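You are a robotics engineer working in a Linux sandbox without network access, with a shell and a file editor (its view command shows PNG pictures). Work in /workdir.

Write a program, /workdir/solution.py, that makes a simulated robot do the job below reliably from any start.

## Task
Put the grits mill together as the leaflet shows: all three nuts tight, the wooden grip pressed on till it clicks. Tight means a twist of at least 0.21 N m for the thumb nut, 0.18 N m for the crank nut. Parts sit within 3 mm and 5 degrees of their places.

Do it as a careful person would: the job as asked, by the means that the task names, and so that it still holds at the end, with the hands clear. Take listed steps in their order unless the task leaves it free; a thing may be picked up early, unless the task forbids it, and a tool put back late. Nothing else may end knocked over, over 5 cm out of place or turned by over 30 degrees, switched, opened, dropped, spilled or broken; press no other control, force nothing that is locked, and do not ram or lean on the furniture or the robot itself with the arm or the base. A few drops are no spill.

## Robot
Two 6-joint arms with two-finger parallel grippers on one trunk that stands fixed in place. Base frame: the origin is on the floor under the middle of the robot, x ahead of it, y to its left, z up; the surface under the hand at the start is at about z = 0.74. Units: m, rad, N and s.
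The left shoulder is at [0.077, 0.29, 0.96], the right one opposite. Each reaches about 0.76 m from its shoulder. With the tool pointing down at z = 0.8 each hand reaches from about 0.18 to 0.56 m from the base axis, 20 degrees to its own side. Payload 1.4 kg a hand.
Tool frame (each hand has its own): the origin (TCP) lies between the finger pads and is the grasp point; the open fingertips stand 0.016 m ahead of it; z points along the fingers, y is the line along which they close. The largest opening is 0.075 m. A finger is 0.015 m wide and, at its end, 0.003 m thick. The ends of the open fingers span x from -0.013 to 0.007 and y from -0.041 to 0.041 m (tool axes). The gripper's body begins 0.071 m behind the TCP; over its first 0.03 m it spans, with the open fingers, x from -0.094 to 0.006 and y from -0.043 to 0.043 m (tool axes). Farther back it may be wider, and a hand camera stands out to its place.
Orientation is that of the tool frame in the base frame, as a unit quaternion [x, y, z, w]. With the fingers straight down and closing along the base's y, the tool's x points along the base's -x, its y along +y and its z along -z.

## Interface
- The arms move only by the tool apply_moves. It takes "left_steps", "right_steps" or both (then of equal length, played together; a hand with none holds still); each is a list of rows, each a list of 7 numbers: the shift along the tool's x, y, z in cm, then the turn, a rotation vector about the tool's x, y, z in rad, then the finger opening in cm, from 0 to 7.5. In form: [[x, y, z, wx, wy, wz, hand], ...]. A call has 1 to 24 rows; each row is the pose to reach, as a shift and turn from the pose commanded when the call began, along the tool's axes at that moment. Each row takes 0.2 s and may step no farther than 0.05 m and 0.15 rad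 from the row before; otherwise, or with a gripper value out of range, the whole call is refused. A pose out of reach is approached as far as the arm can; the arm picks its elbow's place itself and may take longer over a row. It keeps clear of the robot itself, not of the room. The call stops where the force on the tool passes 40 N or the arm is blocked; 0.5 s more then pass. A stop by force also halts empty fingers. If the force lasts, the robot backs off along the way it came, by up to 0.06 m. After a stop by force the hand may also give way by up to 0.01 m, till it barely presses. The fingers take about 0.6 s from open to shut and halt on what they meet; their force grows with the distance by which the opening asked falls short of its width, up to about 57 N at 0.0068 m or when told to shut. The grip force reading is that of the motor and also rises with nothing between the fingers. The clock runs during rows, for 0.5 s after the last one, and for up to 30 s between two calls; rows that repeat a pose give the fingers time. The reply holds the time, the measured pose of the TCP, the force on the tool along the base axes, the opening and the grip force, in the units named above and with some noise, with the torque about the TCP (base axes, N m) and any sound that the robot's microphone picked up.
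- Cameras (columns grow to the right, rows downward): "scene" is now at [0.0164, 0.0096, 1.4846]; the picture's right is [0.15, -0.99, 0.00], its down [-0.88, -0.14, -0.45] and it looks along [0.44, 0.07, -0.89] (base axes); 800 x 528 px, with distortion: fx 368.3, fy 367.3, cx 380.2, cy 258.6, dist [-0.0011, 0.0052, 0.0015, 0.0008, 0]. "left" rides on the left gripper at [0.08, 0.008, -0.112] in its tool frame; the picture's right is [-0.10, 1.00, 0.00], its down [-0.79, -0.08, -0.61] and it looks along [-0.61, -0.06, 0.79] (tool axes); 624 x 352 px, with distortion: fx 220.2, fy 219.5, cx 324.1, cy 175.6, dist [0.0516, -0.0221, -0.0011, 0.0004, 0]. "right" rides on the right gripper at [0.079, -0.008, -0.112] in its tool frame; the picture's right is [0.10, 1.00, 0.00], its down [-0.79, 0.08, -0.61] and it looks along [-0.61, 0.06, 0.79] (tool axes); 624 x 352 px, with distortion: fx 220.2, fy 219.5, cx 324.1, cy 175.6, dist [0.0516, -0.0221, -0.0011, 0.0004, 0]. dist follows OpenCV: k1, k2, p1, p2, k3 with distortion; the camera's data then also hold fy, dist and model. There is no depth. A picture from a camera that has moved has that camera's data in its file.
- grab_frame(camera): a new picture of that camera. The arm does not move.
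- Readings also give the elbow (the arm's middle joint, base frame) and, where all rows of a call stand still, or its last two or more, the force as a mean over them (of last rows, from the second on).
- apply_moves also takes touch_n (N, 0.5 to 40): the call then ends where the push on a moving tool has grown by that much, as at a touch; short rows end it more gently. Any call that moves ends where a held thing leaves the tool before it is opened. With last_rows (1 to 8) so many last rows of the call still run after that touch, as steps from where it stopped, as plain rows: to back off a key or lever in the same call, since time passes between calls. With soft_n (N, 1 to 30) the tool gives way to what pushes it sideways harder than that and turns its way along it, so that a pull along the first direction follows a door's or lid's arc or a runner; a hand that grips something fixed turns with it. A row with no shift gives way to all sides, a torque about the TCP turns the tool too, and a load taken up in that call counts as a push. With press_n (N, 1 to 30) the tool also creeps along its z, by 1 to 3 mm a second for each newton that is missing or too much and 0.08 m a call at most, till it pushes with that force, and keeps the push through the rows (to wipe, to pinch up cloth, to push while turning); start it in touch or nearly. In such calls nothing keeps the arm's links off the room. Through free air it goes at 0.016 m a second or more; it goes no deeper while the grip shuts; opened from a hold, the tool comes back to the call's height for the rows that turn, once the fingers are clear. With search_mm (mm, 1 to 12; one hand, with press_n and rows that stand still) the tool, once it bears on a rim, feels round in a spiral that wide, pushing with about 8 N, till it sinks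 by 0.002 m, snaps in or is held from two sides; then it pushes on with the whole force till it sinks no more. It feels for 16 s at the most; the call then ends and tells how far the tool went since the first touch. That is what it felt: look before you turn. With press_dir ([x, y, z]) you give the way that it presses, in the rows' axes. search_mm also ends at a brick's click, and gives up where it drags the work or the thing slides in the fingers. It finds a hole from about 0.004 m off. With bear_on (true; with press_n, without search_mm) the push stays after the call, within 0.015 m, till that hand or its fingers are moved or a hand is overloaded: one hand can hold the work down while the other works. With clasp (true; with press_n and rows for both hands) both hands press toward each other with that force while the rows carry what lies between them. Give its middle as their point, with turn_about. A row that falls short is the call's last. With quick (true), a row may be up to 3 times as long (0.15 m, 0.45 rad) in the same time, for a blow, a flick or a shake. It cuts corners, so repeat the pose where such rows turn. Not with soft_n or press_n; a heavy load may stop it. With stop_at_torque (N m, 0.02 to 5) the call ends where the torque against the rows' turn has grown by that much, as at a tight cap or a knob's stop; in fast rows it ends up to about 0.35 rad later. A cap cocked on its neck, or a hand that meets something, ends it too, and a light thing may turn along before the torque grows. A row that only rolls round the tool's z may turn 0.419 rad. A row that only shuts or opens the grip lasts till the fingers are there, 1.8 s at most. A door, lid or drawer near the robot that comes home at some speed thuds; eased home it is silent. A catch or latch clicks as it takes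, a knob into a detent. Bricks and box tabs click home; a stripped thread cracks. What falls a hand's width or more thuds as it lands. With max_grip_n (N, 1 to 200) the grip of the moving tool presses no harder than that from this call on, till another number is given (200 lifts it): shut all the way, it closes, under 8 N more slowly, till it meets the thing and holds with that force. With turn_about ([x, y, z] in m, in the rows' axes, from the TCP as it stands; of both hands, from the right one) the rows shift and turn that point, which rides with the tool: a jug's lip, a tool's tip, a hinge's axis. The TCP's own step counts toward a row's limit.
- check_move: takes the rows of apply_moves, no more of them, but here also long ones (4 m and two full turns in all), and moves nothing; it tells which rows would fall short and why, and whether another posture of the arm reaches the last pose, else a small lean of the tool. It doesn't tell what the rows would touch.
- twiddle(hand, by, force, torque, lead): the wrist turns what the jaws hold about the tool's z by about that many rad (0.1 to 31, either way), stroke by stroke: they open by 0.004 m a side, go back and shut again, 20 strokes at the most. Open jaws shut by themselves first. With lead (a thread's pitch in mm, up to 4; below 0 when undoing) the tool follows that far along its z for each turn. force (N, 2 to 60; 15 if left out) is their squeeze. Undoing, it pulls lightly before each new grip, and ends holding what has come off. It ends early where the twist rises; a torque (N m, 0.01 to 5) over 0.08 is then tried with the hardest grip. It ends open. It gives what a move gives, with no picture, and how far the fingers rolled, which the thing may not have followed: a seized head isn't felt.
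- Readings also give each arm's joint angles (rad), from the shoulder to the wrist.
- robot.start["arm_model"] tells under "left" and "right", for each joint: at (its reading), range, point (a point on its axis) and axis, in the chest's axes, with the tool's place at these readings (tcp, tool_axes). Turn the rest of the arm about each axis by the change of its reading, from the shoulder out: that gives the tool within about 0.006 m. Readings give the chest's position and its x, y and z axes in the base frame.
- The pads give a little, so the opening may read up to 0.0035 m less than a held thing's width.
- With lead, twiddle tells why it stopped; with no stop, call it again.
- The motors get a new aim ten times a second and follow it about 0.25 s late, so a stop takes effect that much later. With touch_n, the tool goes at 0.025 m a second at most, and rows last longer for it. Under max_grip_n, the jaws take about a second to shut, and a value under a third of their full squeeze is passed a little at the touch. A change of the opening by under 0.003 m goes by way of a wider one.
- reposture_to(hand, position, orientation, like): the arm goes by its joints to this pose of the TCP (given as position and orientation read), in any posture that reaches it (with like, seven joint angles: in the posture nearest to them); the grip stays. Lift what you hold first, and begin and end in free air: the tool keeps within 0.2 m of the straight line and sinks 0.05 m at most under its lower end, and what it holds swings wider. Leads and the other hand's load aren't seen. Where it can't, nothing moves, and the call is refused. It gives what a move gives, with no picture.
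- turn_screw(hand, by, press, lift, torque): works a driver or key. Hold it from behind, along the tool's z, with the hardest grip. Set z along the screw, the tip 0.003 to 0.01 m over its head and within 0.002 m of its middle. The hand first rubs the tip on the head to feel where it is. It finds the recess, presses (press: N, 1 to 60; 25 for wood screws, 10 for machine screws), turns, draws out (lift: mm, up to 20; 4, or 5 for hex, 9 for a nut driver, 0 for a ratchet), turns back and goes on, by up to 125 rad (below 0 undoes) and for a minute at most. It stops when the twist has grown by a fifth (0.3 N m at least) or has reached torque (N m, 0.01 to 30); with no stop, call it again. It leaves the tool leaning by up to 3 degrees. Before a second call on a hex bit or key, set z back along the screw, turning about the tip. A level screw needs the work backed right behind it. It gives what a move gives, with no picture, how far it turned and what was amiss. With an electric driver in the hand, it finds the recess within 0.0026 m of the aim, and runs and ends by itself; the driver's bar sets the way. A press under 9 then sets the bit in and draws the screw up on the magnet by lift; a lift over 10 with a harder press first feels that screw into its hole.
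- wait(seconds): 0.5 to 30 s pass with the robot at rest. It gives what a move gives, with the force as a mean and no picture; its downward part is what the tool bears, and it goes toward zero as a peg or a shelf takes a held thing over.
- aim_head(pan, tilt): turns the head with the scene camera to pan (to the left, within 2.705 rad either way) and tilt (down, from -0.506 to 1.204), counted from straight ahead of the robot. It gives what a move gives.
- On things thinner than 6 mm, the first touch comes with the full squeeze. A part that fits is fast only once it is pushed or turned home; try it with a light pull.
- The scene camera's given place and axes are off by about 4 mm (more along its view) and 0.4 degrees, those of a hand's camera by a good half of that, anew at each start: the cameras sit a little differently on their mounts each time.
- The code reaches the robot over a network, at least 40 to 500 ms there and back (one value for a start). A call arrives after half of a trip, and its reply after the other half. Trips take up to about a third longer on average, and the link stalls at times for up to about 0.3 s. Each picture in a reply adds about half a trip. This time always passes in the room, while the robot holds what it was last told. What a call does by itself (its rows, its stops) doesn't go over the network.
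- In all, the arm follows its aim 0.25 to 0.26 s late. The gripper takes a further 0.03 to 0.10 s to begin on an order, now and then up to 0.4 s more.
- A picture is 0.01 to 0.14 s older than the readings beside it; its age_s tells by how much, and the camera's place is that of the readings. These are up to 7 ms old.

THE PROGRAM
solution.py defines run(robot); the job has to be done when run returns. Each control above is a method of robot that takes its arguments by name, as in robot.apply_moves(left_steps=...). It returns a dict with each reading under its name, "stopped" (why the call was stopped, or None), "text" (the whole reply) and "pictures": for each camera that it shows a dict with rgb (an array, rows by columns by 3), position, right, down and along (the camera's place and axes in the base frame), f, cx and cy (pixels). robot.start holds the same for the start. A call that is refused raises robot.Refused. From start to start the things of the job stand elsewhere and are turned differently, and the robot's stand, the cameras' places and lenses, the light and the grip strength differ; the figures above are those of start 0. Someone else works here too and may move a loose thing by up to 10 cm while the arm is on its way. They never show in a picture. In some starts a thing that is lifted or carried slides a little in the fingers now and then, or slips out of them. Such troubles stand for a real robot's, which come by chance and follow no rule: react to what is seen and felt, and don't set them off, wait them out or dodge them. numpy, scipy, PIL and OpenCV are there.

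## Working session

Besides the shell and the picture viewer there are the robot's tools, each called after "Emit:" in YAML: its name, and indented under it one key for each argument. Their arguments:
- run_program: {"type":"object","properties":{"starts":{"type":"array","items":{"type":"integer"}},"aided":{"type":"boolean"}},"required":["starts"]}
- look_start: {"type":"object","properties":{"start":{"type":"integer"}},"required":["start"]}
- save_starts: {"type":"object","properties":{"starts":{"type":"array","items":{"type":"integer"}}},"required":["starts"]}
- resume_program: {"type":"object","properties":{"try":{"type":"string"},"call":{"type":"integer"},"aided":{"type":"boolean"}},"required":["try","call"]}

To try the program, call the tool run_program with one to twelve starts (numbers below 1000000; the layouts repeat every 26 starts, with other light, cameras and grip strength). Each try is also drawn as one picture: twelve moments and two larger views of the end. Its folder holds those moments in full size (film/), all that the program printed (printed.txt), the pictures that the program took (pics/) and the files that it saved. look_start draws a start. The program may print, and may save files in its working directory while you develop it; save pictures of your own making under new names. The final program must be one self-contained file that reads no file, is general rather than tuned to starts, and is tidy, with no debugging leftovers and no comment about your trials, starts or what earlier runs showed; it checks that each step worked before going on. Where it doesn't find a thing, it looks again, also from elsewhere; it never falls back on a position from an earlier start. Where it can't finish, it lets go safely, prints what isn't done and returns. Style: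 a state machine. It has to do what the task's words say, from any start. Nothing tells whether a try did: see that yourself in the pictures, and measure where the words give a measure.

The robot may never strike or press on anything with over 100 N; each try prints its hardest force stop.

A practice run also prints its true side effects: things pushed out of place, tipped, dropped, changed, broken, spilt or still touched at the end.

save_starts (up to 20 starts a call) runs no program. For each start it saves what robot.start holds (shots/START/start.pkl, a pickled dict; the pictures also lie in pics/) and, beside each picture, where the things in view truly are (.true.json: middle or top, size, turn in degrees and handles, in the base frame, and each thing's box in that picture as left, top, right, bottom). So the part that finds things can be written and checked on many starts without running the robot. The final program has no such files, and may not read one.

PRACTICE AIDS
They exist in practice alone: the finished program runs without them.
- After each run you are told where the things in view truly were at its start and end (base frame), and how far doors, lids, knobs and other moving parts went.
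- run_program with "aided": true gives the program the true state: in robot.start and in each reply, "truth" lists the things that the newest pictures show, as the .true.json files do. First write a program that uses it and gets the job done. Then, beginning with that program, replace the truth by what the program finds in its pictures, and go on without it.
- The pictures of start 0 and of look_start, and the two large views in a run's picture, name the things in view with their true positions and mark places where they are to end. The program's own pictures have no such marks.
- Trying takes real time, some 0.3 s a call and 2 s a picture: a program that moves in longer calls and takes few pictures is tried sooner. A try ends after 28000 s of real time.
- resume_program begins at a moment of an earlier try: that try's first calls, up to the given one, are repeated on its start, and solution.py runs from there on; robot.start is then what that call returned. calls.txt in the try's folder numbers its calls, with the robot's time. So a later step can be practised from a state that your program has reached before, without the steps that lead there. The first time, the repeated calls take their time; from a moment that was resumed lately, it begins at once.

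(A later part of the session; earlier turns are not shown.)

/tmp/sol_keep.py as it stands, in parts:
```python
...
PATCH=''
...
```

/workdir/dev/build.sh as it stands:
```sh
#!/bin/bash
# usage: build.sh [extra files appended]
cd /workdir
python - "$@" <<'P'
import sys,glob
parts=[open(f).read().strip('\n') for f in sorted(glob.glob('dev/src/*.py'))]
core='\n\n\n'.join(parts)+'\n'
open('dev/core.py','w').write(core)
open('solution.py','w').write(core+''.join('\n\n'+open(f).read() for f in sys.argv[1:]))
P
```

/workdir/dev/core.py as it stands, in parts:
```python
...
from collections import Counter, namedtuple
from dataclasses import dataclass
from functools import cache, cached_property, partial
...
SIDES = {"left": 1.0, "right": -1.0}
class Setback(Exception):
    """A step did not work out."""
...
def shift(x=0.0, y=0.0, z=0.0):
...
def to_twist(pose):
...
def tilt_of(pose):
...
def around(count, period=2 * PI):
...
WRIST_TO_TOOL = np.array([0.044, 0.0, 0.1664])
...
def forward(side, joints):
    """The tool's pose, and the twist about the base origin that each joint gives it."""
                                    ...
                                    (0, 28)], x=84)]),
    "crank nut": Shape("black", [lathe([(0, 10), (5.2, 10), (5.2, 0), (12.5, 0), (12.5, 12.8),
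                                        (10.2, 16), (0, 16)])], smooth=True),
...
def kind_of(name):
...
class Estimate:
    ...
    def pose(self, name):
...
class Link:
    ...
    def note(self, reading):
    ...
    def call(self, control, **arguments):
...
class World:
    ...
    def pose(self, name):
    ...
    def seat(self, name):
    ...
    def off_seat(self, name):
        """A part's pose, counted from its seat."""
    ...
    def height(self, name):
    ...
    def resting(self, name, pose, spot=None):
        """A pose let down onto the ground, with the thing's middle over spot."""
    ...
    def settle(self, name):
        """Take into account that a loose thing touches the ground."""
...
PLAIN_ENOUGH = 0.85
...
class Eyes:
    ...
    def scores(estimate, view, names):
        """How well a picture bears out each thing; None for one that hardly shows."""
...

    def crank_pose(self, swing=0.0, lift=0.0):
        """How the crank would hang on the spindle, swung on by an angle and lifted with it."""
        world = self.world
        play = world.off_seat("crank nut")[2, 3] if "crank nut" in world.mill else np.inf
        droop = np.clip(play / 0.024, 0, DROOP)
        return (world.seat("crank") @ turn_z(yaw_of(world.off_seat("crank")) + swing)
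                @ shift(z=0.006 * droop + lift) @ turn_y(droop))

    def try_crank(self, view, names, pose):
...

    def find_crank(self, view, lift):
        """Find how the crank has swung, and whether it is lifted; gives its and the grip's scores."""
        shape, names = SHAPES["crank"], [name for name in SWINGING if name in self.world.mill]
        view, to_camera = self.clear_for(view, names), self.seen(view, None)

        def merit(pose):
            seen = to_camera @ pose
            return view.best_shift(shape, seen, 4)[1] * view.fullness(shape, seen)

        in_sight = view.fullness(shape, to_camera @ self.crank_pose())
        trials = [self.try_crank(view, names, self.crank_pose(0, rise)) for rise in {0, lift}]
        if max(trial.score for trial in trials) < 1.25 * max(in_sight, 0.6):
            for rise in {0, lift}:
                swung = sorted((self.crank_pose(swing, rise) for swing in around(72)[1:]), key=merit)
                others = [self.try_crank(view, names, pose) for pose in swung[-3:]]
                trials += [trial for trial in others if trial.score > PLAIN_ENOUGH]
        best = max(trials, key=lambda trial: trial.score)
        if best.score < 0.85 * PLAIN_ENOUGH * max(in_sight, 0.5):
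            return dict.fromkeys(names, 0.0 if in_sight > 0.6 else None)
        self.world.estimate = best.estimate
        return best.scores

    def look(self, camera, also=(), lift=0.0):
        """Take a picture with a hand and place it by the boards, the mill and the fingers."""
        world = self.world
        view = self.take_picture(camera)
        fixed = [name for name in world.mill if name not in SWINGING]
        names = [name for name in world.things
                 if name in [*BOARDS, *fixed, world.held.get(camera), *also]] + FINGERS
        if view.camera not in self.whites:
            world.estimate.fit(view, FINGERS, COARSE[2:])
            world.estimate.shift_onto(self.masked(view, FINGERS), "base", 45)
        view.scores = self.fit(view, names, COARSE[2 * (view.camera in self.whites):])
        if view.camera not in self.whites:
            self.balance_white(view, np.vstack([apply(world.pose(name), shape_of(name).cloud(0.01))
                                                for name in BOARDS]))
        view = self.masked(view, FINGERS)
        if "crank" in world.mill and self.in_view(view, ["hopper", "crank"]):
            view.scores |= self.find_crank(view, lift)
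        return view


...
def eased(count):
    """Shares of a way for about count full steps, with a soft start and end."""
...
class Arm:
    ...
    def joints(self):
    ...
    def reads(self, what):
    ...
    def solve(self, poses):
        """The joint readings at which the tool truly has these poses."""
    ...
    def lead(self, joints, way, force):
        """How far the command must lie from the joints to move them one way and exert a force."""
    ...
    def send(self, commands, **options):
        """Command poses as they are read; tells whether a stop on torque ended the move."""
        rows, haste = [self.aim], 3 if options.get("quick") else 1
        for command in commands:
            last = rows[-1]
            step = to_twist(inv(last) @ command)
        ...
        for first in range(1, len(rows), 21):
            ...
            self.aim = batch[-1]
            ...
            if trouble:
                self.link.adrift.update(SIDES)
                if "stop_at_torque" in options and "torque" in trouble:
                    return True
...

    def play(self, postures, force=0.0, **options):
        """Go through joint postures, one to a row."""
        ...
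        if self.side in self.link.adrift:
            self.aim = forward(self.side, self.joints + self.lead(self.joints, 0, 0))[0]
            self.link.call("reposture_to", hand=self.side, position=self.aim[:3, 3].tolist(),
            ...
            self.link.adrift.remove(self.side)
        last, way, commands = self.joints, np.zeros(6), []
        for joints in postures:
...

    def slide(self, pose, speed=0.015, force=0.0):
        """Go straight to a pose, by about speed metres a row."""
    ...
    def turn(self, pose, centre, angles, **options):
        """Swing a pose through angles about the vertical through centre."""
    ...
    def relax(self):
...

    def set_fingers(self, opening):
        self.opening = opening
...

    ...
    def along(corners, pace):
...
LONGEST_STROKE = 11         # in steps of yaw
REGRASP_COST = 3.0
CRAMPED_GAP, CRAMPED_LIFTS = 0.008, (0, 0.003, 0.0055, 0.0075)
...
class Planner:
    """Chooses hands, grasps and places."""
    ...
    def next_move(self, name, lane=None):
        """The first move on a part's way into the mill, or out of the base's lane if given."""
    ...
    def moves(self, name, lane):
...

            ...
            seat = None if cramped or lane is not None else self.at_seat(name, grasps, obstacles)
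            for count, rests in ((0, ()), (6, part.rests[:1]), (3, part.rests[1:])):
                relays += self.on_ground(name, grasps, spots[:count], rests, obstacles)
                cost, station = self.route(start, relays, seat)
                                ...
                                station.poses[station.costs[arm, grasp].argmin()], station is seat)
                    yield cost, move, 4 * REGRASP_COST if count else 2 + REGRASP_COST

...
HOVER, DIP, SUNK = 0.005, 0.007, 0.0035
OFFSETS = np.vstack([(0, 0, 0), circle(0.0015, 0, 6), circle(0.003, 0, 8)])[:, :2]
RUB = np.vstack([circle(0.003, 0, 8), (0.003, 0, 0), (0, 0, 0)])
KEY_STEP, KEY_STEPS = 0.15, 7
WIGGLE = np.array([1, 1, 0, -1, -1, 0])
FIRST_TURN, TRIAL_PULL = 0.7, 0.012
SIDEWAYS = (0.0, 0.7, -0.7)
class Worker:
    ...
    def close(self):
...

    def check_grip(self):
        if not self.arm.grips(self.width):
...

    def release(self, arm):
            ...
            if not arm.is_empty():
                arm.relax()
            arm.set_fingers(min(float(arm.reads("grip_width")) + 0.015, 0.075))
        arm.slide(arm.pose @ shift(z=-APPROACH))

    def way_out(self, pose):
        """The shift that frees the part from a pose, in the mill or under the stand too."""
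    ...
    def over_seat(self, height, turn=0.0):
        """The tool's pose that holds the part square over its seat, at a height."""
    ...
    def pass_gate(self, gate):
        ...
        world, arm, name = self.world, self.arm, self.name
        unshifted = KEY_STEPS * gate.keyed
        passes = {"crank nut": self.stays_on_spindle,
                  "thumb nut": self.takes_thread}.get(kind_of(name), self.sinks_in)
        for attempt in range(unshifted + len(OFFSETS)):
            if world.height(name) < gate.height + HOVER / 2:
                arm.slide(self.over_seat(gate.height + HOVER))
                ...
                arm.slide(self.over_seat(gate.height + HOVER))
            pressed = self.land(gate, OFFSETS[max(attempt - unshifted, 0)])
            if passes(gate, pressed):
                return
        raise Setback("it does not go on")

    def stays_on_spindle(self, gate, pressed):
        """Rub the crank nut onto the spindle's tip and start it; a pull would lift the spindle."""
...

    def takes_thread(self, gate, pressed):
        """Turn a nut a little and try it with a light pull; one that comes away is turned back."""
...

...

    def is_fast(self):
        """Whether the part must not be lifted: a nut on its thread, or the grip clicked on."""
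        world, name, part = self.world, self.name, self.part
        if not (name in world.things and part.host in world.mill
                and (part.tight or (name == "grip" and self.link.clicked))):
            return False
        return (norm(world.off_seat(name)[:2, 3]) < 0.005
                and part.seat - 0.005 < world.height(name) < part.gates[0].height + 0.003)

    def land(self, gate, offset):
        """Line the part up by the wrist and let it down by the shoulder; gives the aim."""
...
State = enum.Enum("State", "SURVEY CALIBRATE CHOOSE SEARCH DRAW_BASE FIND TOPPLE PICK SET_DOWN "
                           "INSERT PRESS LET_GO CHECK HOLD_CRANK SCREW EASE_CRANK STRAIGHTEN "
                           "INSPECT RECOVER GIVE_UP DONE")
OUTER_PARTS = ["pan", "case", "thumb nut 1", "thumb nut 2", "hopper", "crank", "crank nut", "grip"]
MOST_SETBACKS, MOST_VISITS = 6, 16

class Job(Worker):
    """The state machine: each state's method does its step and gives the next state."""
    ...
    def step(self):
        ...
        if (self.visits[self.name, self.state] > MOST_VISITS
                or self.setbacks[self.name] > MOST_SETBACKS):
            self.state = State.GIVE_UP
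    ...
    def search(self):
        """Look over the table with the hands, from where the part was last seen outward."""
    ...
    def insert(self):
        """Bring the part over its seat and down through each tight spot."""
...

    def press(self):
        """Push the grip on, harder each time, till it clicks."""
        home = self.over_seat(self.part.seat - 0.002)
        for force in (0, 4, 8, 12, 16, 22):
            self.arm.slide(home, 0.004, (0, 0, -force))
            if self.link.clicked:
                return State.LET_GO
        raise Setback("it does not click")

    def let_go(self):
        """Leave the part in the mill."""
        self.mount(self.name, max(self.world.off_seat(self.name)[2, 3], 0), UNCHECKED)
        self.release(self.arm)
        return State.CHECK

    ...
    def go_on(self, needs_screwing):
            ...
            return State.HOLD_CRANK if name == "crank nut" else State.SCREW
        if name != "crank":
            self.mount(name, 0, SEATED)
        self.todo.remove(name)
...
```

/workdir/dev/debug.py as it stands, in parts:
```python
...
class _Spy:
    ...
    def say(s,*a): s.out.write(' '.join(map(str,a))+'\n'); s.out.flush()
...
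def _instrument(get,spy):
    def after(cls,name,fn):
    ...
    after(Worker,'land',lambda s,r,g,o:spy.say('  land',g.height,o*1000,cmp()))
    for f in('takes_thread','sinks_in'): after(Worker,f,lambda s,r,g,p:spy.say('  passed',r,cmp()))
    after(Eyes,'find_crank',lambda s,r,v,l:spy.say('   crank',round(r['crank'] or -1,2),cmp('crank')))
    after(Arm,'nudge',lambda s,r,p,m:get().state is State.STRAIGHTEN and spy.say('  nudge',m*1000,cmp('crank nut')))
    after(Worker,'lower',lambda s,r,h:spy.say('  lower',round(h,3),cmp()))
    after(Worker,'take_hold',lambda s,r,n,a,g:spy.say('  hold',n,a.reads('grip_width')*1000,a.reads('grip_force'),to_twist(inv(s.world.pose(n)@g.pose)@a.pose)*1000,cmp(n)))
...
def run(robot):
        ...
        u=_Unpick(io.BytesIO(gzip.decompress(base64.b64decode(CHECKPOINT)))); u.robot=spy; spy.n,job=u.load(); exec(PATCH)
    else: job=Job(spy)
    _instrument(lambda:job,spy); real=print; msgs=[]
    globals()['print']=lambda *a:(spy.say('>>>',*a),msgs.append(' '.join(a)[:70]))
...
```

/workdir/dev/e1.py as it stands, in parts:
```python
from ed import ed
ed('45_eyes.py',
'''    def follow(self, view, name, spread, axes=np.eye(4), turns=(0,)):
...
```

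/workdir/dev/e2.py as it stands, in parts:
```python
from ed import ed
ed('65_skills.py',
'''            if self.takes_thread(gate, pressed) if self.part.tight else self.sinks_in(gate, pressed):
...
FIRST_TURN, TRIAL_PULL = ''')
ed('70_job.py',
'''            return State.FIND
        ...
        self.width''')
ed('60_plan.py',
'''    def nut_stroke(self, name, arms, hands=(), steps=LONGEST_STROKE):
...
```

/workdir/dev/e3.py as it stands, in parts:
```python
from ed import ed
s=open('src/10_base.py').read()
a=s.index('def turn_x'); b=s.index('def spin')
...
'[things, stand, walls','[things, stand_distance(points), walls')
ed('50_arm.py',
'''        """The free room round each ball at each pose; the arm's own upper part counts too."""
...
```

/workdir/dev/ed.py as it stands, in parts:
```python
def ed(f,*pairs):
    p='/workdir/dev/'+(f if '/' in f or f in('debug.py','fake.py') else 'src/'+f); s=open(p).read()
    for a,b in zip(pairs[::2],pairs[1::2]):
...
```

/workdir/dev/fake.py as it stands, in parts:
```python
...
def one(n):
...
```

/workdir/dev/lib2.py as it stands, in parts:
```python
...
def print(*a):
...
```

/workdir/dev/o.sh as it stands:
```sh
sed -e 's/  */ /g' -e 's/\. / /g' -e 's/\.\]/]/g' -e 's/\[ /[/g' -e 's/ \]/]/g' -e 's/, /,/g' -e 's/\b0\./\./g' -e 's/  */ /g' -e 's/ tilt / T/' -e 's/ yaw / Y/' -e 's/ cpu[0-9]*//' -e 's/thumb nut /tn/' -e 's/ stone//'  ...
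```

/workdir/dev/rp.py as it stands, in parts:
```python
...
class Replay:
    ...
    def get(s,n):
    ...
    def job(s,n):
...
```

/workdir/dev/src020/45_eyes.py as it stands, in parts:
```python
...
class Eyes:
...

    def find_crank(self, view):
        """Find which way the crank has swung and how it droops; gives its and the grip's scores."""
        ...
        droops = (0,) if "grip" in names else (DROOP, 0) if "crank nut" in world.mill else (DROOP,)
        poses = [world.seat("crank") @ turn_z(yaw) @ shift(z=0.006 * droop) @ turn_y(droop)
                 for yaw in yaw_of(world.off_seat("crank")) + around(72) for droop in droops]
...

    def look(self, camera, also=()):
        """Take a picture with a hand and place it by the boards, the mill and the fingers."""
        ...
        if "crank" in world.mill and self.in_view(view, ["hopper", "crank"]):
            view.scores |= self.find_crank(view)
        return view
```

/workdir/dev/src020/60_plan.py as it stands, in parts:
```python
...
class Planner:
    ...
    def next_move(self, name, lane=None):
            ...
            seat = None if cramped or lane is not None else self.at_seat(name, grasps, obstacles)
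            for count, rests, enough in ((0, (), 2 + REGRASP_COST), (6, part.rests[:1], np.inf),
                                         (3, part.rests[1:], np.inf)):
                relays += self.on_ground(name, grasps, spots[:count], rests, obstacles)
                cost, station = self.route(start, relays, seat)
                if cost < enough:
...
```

```bash
cd /workdir/dev; ./o.sh 023_start177 140 | sed -n '/SCREW crank nut/,$p' | grep -v '^ mill\|^ crank ' | awk '/^ turn/{t=$0;next} t{print t; t=""} {print}' | head -12; echo; ./o.sh 023_start172 120 | sed -n '/CHOOSE crank$/,$p' | grep '^#\|plan\|>>>\| rec \| hold' | sed 's/ crank nut//; s/ Y.*//; s/^#[0-9]* //' | tr '\n' ';' | cut -c1-2300
```

```text
#626 t1343 SCREW crank nut
 stroke left .0 -2.64
 look 630 l bae51 crt73 est[1.2 1.3 162.4] true[1 1 162] T1/0 Y-56/30
 hold crank nut 24.8 55.8 [-1.7 .7 -.5 2.3 -5.8 .3] est[1.2 1.3 162.4] true[1 1 162] T1/1 Y-56/30
 turn 665 -2.64 False Mz .08 F [-1.5 1.9 .5] w .0249 est[1.2 1.3 162.4] true[1 1 159] T1/0 Y-56/56 -104.0
 ! 669 stopped in row 19 (left hand): the torque grew by the amount asked; the commanded pose is now the measured one
 turn 669 -2.64 True Mz -.05 F [.4 .4 1.3] w .0243 est[1.2 1.3 162.4] true[1 1 158] T1/1 Y-56/-73 -105.0
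>>> crank nut: reposture_to was refused: it found no way there; nothing moved
#670 t1446 RECOVER crank nut
>>> crank nut: reposture_to was refused: it found no way there; nothing moved
#670 t1446 RECOVER crank nut
>>> crank nut: reposture_to was refused: it found no way there; nothing moved

t1413 CHOOSE crank;t1422 FIND; rec 633 r True e[5 3 0] T180/180;t1428 PICK; plan right 1.73 False [27.4 4 75.6]; hold 24.8 54.5 [.1 -.2 1.3 4 1.1 1.4] e[6 2 0] T180/180;t1470 SET_DOWN;t1496 FIND; rec 654 l True e[5 5 0] T180/180;t1514 PICK; plan left .8 False [34.6 19.6 76.6]; hold 25.0 54.3 [-2.6 .7 -.8 -1.9 -2.5 .2] e[1 4 0] T180/180;t1555 SET_DOWN;t1571 FIND; rec 670 l True e[4 6 0] T180/180;t1573 PICK; plan left .8 False [34.6 19.6 76.6]; hold 24.7 54.5 [.8 -.1 -.5 -.5 3 .5] e[4 6 0] T180/180;>>>: the left arm stopped: stopped in row 7 (left hand): the held thing left the tool; the commanded pose is n;t1615 RECOVER;t1620 CHOOSE;t1625 FIND; rec 685 l True e[4 5 -0] T180/180;t1633 PICK; plan right 1.16 False [34.6 19.6 76.6]; hold 24.7 54.0 [-1 .5 -.7 .4 -.3 1] e[5 5 -0] T180/179;t1687 SET_DOWN;t1700 FIND; rec 709 l True e[4 5 0] T180/180;t1717 PICK; plan right 1.16 False [34.6 19.6 76.6]; hold 24.400000000000002 53.8 [-1.2 .7 -1.9 .2 -3.5 -.5] e[5 5 0] T180/179;t1771 SET_DOWN;t1784 FIND; rec 733 l True e[4 6 0] T180/180;t1800 PICK; plan right 1.16 False [34.6 19.6 76.6]; hold 24.299999999999997 54.3 [-2.8 -.8 -.4 1.1 -5.4 0] e[4 4 -0] T180/179;t1854 SET_DOWN;t1868 FIND; rec 758 l True e[5 5 0] T180/180;t1885 PICK; plan right 1.16 False [34.6 19.6 76.6]; hold 24.1 53.9 [-3.2 .6 .3 -1.8 -6.3 .6] e[4 4 -0] T180/179;t1939 SET_DOWN;t1952 FIND; rec 782 l True e[4 6 0] T180/180;t1968 PICK; plan right 1.16 False [34.6 19.6 76.6]; hold 24.400000000000002 54.0 [-1.5 2.1 -.4 -3.1 -2 -.3] e[5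 5 -0] T180/178;t2022 SET_DOWN;t2035 FIND; rec 806 l True e[5 5 0] T180/180;t2051 PICK; plan right 1.16 False [34.6 19.6 76.6]; hold 24.400000000000002 53.9 [-1.5 -.3 -0 -1.9 -8.5 4.1] e[4 5 0] T180/178;t2107 SET_DOWN;t2121 FIND; rec 832 l True e[5 6 0] T180/180;t2138 PICK; plan right 1.16 False [34.6 19.6 76.6]; hold 24.5 54.0 [-2.7 -.2 -.2 2 -8 1.6] e[3 3 0] T180/178;t2192 SET_DOWN;t2204 FIND; rec 856 l True e[4 5 -0] T180/180;t2221 PICK; plan right 1.16 False [34.6 19.6 76.6]; hold 24.5 54.0 [-.1 1 -.7 -1.6 .2 -.4] e[4 5 0] T180/178;t2275 SET_DOWN;t2289 FIND; rec 881 l True e[4 5 0] T180/180;
```

```bash
cd /workdir/dev; cat > t_n.py <<'P'
from rp import *
import glob,re
for run in [p.split('/')[-1] for p in sorted(glob.glob('/workdir/runs/020*'))]:
    txt=open(f'/workdir/runs/{run}/out.txt').read(); m=re.search(r'#(\d+) \S+ \S+ INSERT crank nut(.*?)\n#(\d+)',txt,re.S)
    if not m: continue
    r=Replay(run); out=[]; first=int(re.findall(r'look (\d+)',m[2])[2]) if len(re.findall('look',m[2]))>2 else 1e9
    for n in range(int(m[1])+2,int(m[3])):
        c,k,e=r.log[n]; s=[x for x in SIDES if x+'_steps' in k]
        if not s or len(k[s[0]+'_steps'])!=5: continue
        s=s[0]; R=np.array(k[s+'_steps'])
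        if norm(R[0]-R[1])>1e-9: continue
        p=r.log[max(i for i in range(n) if r.log[i][0]!='grab_frame')][2]; F=lambda e:forward(s,np.delete(e[s+'_joint angles'],2))[0]
        d=to_twist(inv(F(p))@F(e))*1000
        if abs(R[-1,1])>.3: out.append(f"{'F' if n<first else ''}{R[-1,1]*10:.0f}>{d[1]:.1f}")
    print(run[9:],*out[:12])
P
python t_n.py; cat > t_u.py <<'P'
from rp import *
r=Replay('023_start172'); n=709; j=r.job(n); j.link.note(r.get(max(i for i in range(n+1) if r.log[i][0]!='grab_frame'))); w=j.world; name='crank nut'
print(j.state,w.pose(name)[:3,3],w.resting(name,w.pose(name))[:3,3],tilt_of(w.pose(name)),len(j.arms[0].mishaps))
f=Planner.route
def g(start,relays,seat):
    c,s=f(start,relays,seat); print(len(relays),c,'start ok',np.isfinite(start.costs.min(-1)).sum(1))
    if len(relays)>6 and seat:
        for l,t in relays: print(' ',l.poses[0][:3,3],round(tilt_of(l.poses[0]),1),np.isfinite(t.costs.min(-1)).sum(1),'from start %.1f'%(start.costs.min(-1)+l.costs.min(-1)).min(),'to seat %.1f'%(t.costs.min(-1)+seat.costs.min(-1)).min(),'to other %.1f'%min((t.costs.min(-1)+l2.costs.min(-1)).min() for l2,_ in relays if tilt_of(l2.poses[0])<tilt_of(l.poses[0])-.5 or l2 is relays[0][0]),l is s) if tilt_of(l.poses[0])>1 else 0
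    return c,s
Planner.route=staticmethod(g); j.planner.next_move(name)
P
python t_u.py
```

```text
136 F-3>-2.5
137 4>0.8 5>1.0 3>-0.7 6>-0.0 5>-0.5 -3>-0.3 -3>-0.8
138
139 F-4>1.2
141 3>0.4 5>0.1 4>-0.8 4>0.2 5>0.4 4>0.3 -4>-1.2 -3>-1.3
143
146 -6>-1.3 -5>-0.9 -4>-0.4
148 5>0.2 -4>-0.8 -4>-0.4 -6>-0.2
149 F-5>-3.5 3>-0.4
151 F3>1.2 3>-1.4 3>0.0 4>0.9 6>1.2 6>0.9 5>-0.2
153 F-4>-0.2
State.PICK [0.348 0.198 0.766] [0.348 0.198 0.766] 3.1413917447636117 1
0 inf start ok [14  9]
6 inf start ok [14  9]
33 14.414901172811792 start ok [14  9]
  [0.322 0.132 0.752] 1.6 [8 2] from start 7.6 to seat inf to other inf False
  [0.316 0.13  0.752] 1.6 [5 7] from start inf to seat inf to other inf False
  [0.314 0.124 0.752] 1.6 [2 2] from start inf to seat inf to other inf False
  [0.316 0.118 0.752] 1.6 [12  3] from start 5.4 to seat inf to other inf False
  [0.322 0.116 0.752] 1.6 [8 2] from start inf to seat inf to other 6.1 False
  [0.328 0.118 0.752] 1.6 [6 7] from start inf to seat inf to other 8.2 False
  [0.33  0.124 0.752] 1.6 [2 2] from start inf to seat inf to other inf False
  [0.328 0.13  0.752] 1.6 [12  3] from start inf to seat 8.8 to other 4.7 False
  [0.322 0.124 0.756] 3.1 [14 12] from start 2.9 to seat inf to other 5.8 False
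  [0.274 0.048 0.752] 1.6 [6 6] from start 6.0 to seat inf to other 5.0 False
  [0.268 0.046 0.752] 1.6 [0 0] from start inf to seat inf to other inf False
  [0.266 0.04  0.752] 1.6 [0 0] from start inf to seat inf to other inf False
  [0.268 0.034 0.752] 1.6 [8 1] from start inf to seat 7.5 to other 3.6 False
  [0.274 0.032 0.752] 1.6 [6 6] from start 7.4 to seat inf to other 4.5 False
  [0.28  0.034 0.752] 1.6 [0 0] from start inf to seat inf to other inf False
  [0.282 0.04  0.752] 1.6 [0 0] from start inf to seat inf to other inf False
  [0.28  0.046 0.752] 1.6 [8 1] from start 4.8 to seat inf to other inf False
  [0.274 0.04  0.756] 3.1 [12 11] from start 3.0 to seat inf to other 4.5 False
  [0.346 0.204 0.762] 1.6 [16  4] from start 4.5 to seat 7.1 to other 3.2 False
  [0.34  0.202 0.762] 1.6 [9 2] from start 6.2 to seat 9.4 to other 5.3 False
  [0.338 0.196 0.762] 1.6 [5 1] from start inf to seat inf to other inf False
  [0.34  0.19  0.762] 1.6 [16  4] from start 4.7 to seat 7.2 to other 3.3 False
  [0.346 0.188 0.762] 1.6 [16  4] from start 4.4 to seat 7.0 to other 3.4 True
  [0.352 0.19  0.762] 1.6 [9 2] from start 6.1 to seat inf to other 4.8 False
  [0.354 0.196 0.762] 1.6 [5 1] from start inf to seat inf to other inf False
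  [0.352 0.202 0.762] 1.6 [16  4] from start 4.6 to seat 7.2 to other 3.4 False
  [0.346 0.196 0.766] 3.1 [14  9] from start 2.9 to seat inf to other 4.5 False
0 inf start ok [59 37]
6 inf start ok [59 37]
33 2.8729729137241184 start ok [59 37]
```

```bash
cd /workdir/dev; cat > e4.py <<'P'
from ed import ed
def cut(f,a,b,new):
    s=open('src/'+f).read(); i=s.index(a); k=s.index(b,i); open('src/'+f,'w').write(s[:i]+new+s[k:])
# the crank is looked for at rest only
ed('45_eyes.py','def look(self, camera, also=(), lift=0.0):','def look(self, camera, also=()):','self.find_crank(view, lift)','self.find_crank(view)',
'def crank_pose(self, swing=0.0, lift=0.0):','def crank_pose(self, swing=0.0):',', swung on by an angle and lifted with it.',', swung on by an angle.',' * droop + lift)',' * droop)',
'def find_crank(self, view, lift):','def find_crank(self, view):',"Find how the crank has swung, and whether it is lifted; gives its and the grip's scores.","Find which way the crank has swung; gives its score and the grip's.")
cut('45_eyes.py','        trials = [self.try_crank(','        best = max(trials','''        trials = [self.try_crank(view, names, self.crank_pose())]
        if trials[0].score < 1.25 * max(in_sight, 0.6):
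            swung = sorted(map(self.crank_pose, around(72)[1:]), key=merit)
            others = [self.try_crank(view, names, pose) for pose in swung[-3:]]
            trials += [trial for trial in others if trial.score > PLAIN_ENOUGH]
''')
ed('debug.py',"'find_crank',lambda s,r,v,l:","'find_crank',lambda s,r,v:","('takes_thread','sinks_in')","('takes_thread','sinks_in','takes_spindle')",
"    after(Worker,'lower'","    after(Arm,'sway',lambda s,r,w:spy.say('  sway',round(r,2),cmp()))\n    after(Worker,'lower'")
ed('fake.py','stays_on_spindle','takes_spindle')
ed('60_plan.py','REGRASP_COST = 3.0','REGRASP_COST, CRAMPED_COST = 3.0, 20.0',
'''            for count, rests in ((0, ()), (6, part.rests[:1]), (3, part.rests[1:])):
''','''            for count, rests, enough in ((0, (), 2 + REGRASP_COST),
                                         (6, part.rests[:1], 4 * REGRASP_COST),
                                         (3, part.rests[1:], CRAMPED_COST)):
''','yield cost, move, 4 * REGRASP_COST if count else 2 + REGRASP_COST','yield cost + cramped * CRAMPED_COST, move, enough + cramped * CRAMPED_COST')
ed('50_arm.py','''                self.link.adrift.update(SIDES)
''','''                self.aim = forward(self.side, self.joints)[0]
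                self.link.adrift.update(SIDES)
''','''    def set_fingers(''','''    def sway(self, way):
        """Swing the fingers a small way to both sides by the wrist; gives the share they made."""
        middle, step = self.joints, np.array([0, 0, 0, 0, way / WRIST_TO_TOOL[2], 0])
        ends = []
        for share in (1, -1, 0):
            self.play(self.along(np.array([self.joints, middle + share * step]), 0.03))
            ends.append(self.joints[4])
        return (ends[0] - ends[1]) / (2 * step[4])

    def set_fingers(''','''    def play(self, postures''','''    def regain_aim(self):
        """Command the pose where the hand is; where that is refused, it is tried again later."""
        aim = forward(self.side, self.joints + self.lead(self.joints, 0, 0))[0]
        with suppress(Setback):
            self.link.call("reposture_to", hand=self.side, position=aim[:3, 3].tolist(),
                           orientation=Rotation.from_matrix(aim[:3, :3]).as_quat().tolist(),
                           like=self.reads("joint angles").tolist())
            self.aim = aim
            self.link.adrift.remove(self.side)

    def play(self, postures''')
cut('50_arm.py','            self.aim = forward(self.side, self.joints + self.lead','        last, way, commands','            self.regain_aim()\n')
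ed('10_base.py','from dataclasses','from contextlib import suppress\nfrom dataclasses')
cut('65_skills.py','    def stays_on_spindle','    def takes_thread','''    def takes_spindle(self, gate, pressed):
        """Rub and turn the crank nut onto its thread; tells whether it took.

        The spindle comes up with a pull, so the nut is only eased off its tip and tried sideways.
        """
        world, arm = self.world, self.arm
        arm.play(arm.solve(np.array([shift(*step) @ pressed for step in RUB])))
        arm.turn(pressed, world.pose(self.name)[:3, 3], -FIRST_TURN * eased(5))
        low = arm.pose
        for lift in (0.006, 0.009, 0.012):
            if (arm.pose - low)[2, 3] < 0.003:
                arm.slide(shift(z=lift) @ low, 0.006)
        if arm.sway(TRIAL_SWAY) > 0.7:
            arm.slide(self.over_seat(gate.height + HOVER, FIRST_TURN))
            return False
        arm.slide(shift(z=-0.002) @ low, 0.004)
        return True

''')
ed('65_skills.py','FIRST_TURN, TRIAL_PULL = 0.7, 0.012','FIRST_TURN, TRIAL_PULL, TRIAL_SWAY = 0.7, 0.012, 0.008',
'''        unshifted = KEY_STEPS * gate.keyed
        passes = {"crank nut": self.stays_on_spindle,
                  "thumb nut": self.takes_thread}.get(kind_of(name), self.sinks_in)
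        for attempt in range(unshifted + len(OFFSETS)):
''','''        offsets = np.vstack([np.zeros((KEY_STEPS * gate.keyed, 2)), OFFSETS])
        passes = self.takes_thread if self.part.tight else self.sinks_in
        if name == "crank nut":
            passes, offsets = self.takes_spindle, OFFSETS[[0, 7, 11, 9, 13]]
        for attempt, offset in enumerate(offsets):
''','''            pressed = self.land(gate, OFFSETS[max(attempt - unshifted, 0)])
            if passes(gate, pressed):
''','''            if passes(gate, self.land(gate, offset)):
''','''    def check_grip(self):''','''    def take_fresh_hold(self, pause=0.5):
        """Open the fingers for a moment, so that the part can settle."""
        self.arm.relax()
        self.arm.set_fingers(self.width + 0.011)
        self.link.call("wait", seconds=pause)
        self.close()

    def check_grip(self):''')
cut('65_skills.py','    def is_fast','    def land(','''    def is_fast(self):
        """Whether the part must not be lifted: a nut on its thread, or the grip far on its pin."""
        world, name, part = self.world, self.name, self.part
        if not (name in world.things and part.host in world.mill and (part.tight or name == "grip")):
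            return False
        top, aside = (part.gates[0].height + 0.002, 0.005) if part.tight else (part.seat + 0.008, 0.012)
        return norm(world.off_seat(name)[:2, 3]) < aside and part.seat - 0.02 < world.height(name) < top

''')
cut('70_job.py','    def press(','    def let_go','''    def press(self):
        """Push the grip on, harder each time, till it clicks; a fresh hold frees a cocked one."""
        arm, home = self.arm, self.over_seat(self.part.seat - 0.002)
        for forces in ((0, 4, 8), (4, 8, 12), (8, 14, 18), (12, 22)):
            for force in forces:
                arm.slide(home, 0.004, (0, 0, -force))
                if self.link.clicked:
                    return State.LET_GO
            if self.is_fast():
                self.take_fresh_hold()
                home = shift(z=-0.004) @ arm.pose
        raise Setback("it does not click")

''')
ed('70_job.py','''        arm.relax()
        arm.set_fingers(self.width + 0.011)
        self.link.call("wait", seconds=3)
        self.close()
''','''        self.take_fresh_hold(pause=3)
''','''        if name != "crank":
''','''        if name == "grip" and not self.link.clicked:
            return State.GIVE_UP
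        if name != "crank":
''','MOST_SETBACKS, MOST_VISITS = 6, 16','MOST_SETBACKS, MOST_VISITS, MOST_TIME = 6, 16, 3000',
'''self.setbacks[self.name] > MOST_SETBACKS):''','''self.setbacks[self.name] > MOST_SETBACKS or self.link.reading["t"] > MOST_TIME):''')
P
python e4.py; python - <<'P'
import sys; sys.path.insert(0,'/workdir/dev')
from ed import ed
ed('65_skills.py','''        if not (name in world.things and part.host in world.mill and (part.tight or name == "grip")):
            return False
        top, aside = (part.gates[0].height + 0.002, 0.005) if part.tight else (part.seat + 0.008, 0.012)
        return norm(world.off_seat(name)[:2, 3]) < aside and part.seat - 0.02 < world.height(name) < top
''','''        if part.host not in world.mill or name not in world.things:
            return False
        aside, rise = norm(world.off_seat(name)[:2, 3]), world.off_seat(name)[2, 3]
        if part.tight:
            return aside < 0.005 and -0.02 < rise < part.gates[0].height - part.seat + 0.002
        return name == "grip" and aside < 0.012 and -0.02 < rise < 0.008
''')
ed('debug.py',"    else: job=Job(spy)\n","    else: job=Job(spy); exec(PATCH,globals(),{'job':job})\n")
P
./build.sh; awk 'length>100' core.py; python t_u.py | grep -v '^  '; grep -h '>>>' -B3 ../runs/023_start{173,178,177,166}/out.txt | grep -v '^  crank' | grep -B2 'met something\|out of reach$' | sed 's/  */ /g' | cut -c1-175
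```

```text
State.PICK [0.348 0.198 0.766] [0.348 0.198 0.766] 3.1413917447636117 1
0 inf start ok [14  9]
6 inf start ok [14  9]
33 14.414901172811792 start ok [14  9]
 plan right 0.12 True [42.3 6.5 82.8]
 look 349 r th276 e[2. 1. 0.] tilt 0/0 yaw -0/-124
>>> thumb nut 2: the fingers met something
--
 plan left 0.12 True [43.3 0.8 82.8]
 look 414 l th274 e[-1. -3. 1.] tilt 0/0 yaw 0/47
>>> thumb nut 2: the fingers met something
--
 land 0.097 [0. 0.] est[-78.6 -3.2 92. ] true[-79. -0.4 96.5] tilt 2/7 yaw -179/115
 ! 387 right hand out of reach, approached as far as the arm can: row 2 (row 2: the arm would meet the robot's body; short by 0.004 m and 0.087 rad)
>>> thumb nut 2: the right arm stopped: out of reach
--
 plan right 0.6 False [ 40.6 -21.2 75. ]
 look 569 r bae63 crt87 bo134 e[0. 1. 0.] tilt 0/0 yaw 0/82
>>> crank nut: the fingers met something
--
 look 558 r bae63 bee39 crt82 e[ 3. 0. -0.] tilt 0/0 yaw 0/-23
 ! 561 right hand out of reach, approached as far as the arm can: row 4 (row 4: the arm would meet the robot's body; short by 0.004 m and 0.0 rad)
>>> crank nut: the right arm stopped: out of reach
--
 crank -1 est[-41.6 -13.1 141.8] true[-42.1 -14.8 140. ] tilt 10/9 yaw -21/-21
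 look 576 r bae66 crt82 e[4. 0. 0.] tilt 0/0 yaw 0/-23
>>> crank nut: the fingers met something
```

```bash
cd /workdir/dev; wc -l src/*; ./build.sh; (OMP_NUM_THREADS=1 timeout 550 python fake.py 0 2>&1 | tail -30)
```

```text
   170 src/10_base.py
   263 src/20_shapes.py
   307 src/30_view.py
   187 src/40_world.py
   298 src/45_eyes.py
   296 src/50_arm.py
   261 src/60_plan.py
   290 src/65_skills.py
   374 src/70_job.py
  2446 total
0 769s 346c 85p cpu107 panL beeL speL rueL12 caeR24(5s) th1R12 ~l th2R12 ~l horR12 crkR crtL48(13s) ~l H0.8/0.0(3s) ~l grpR OK
```

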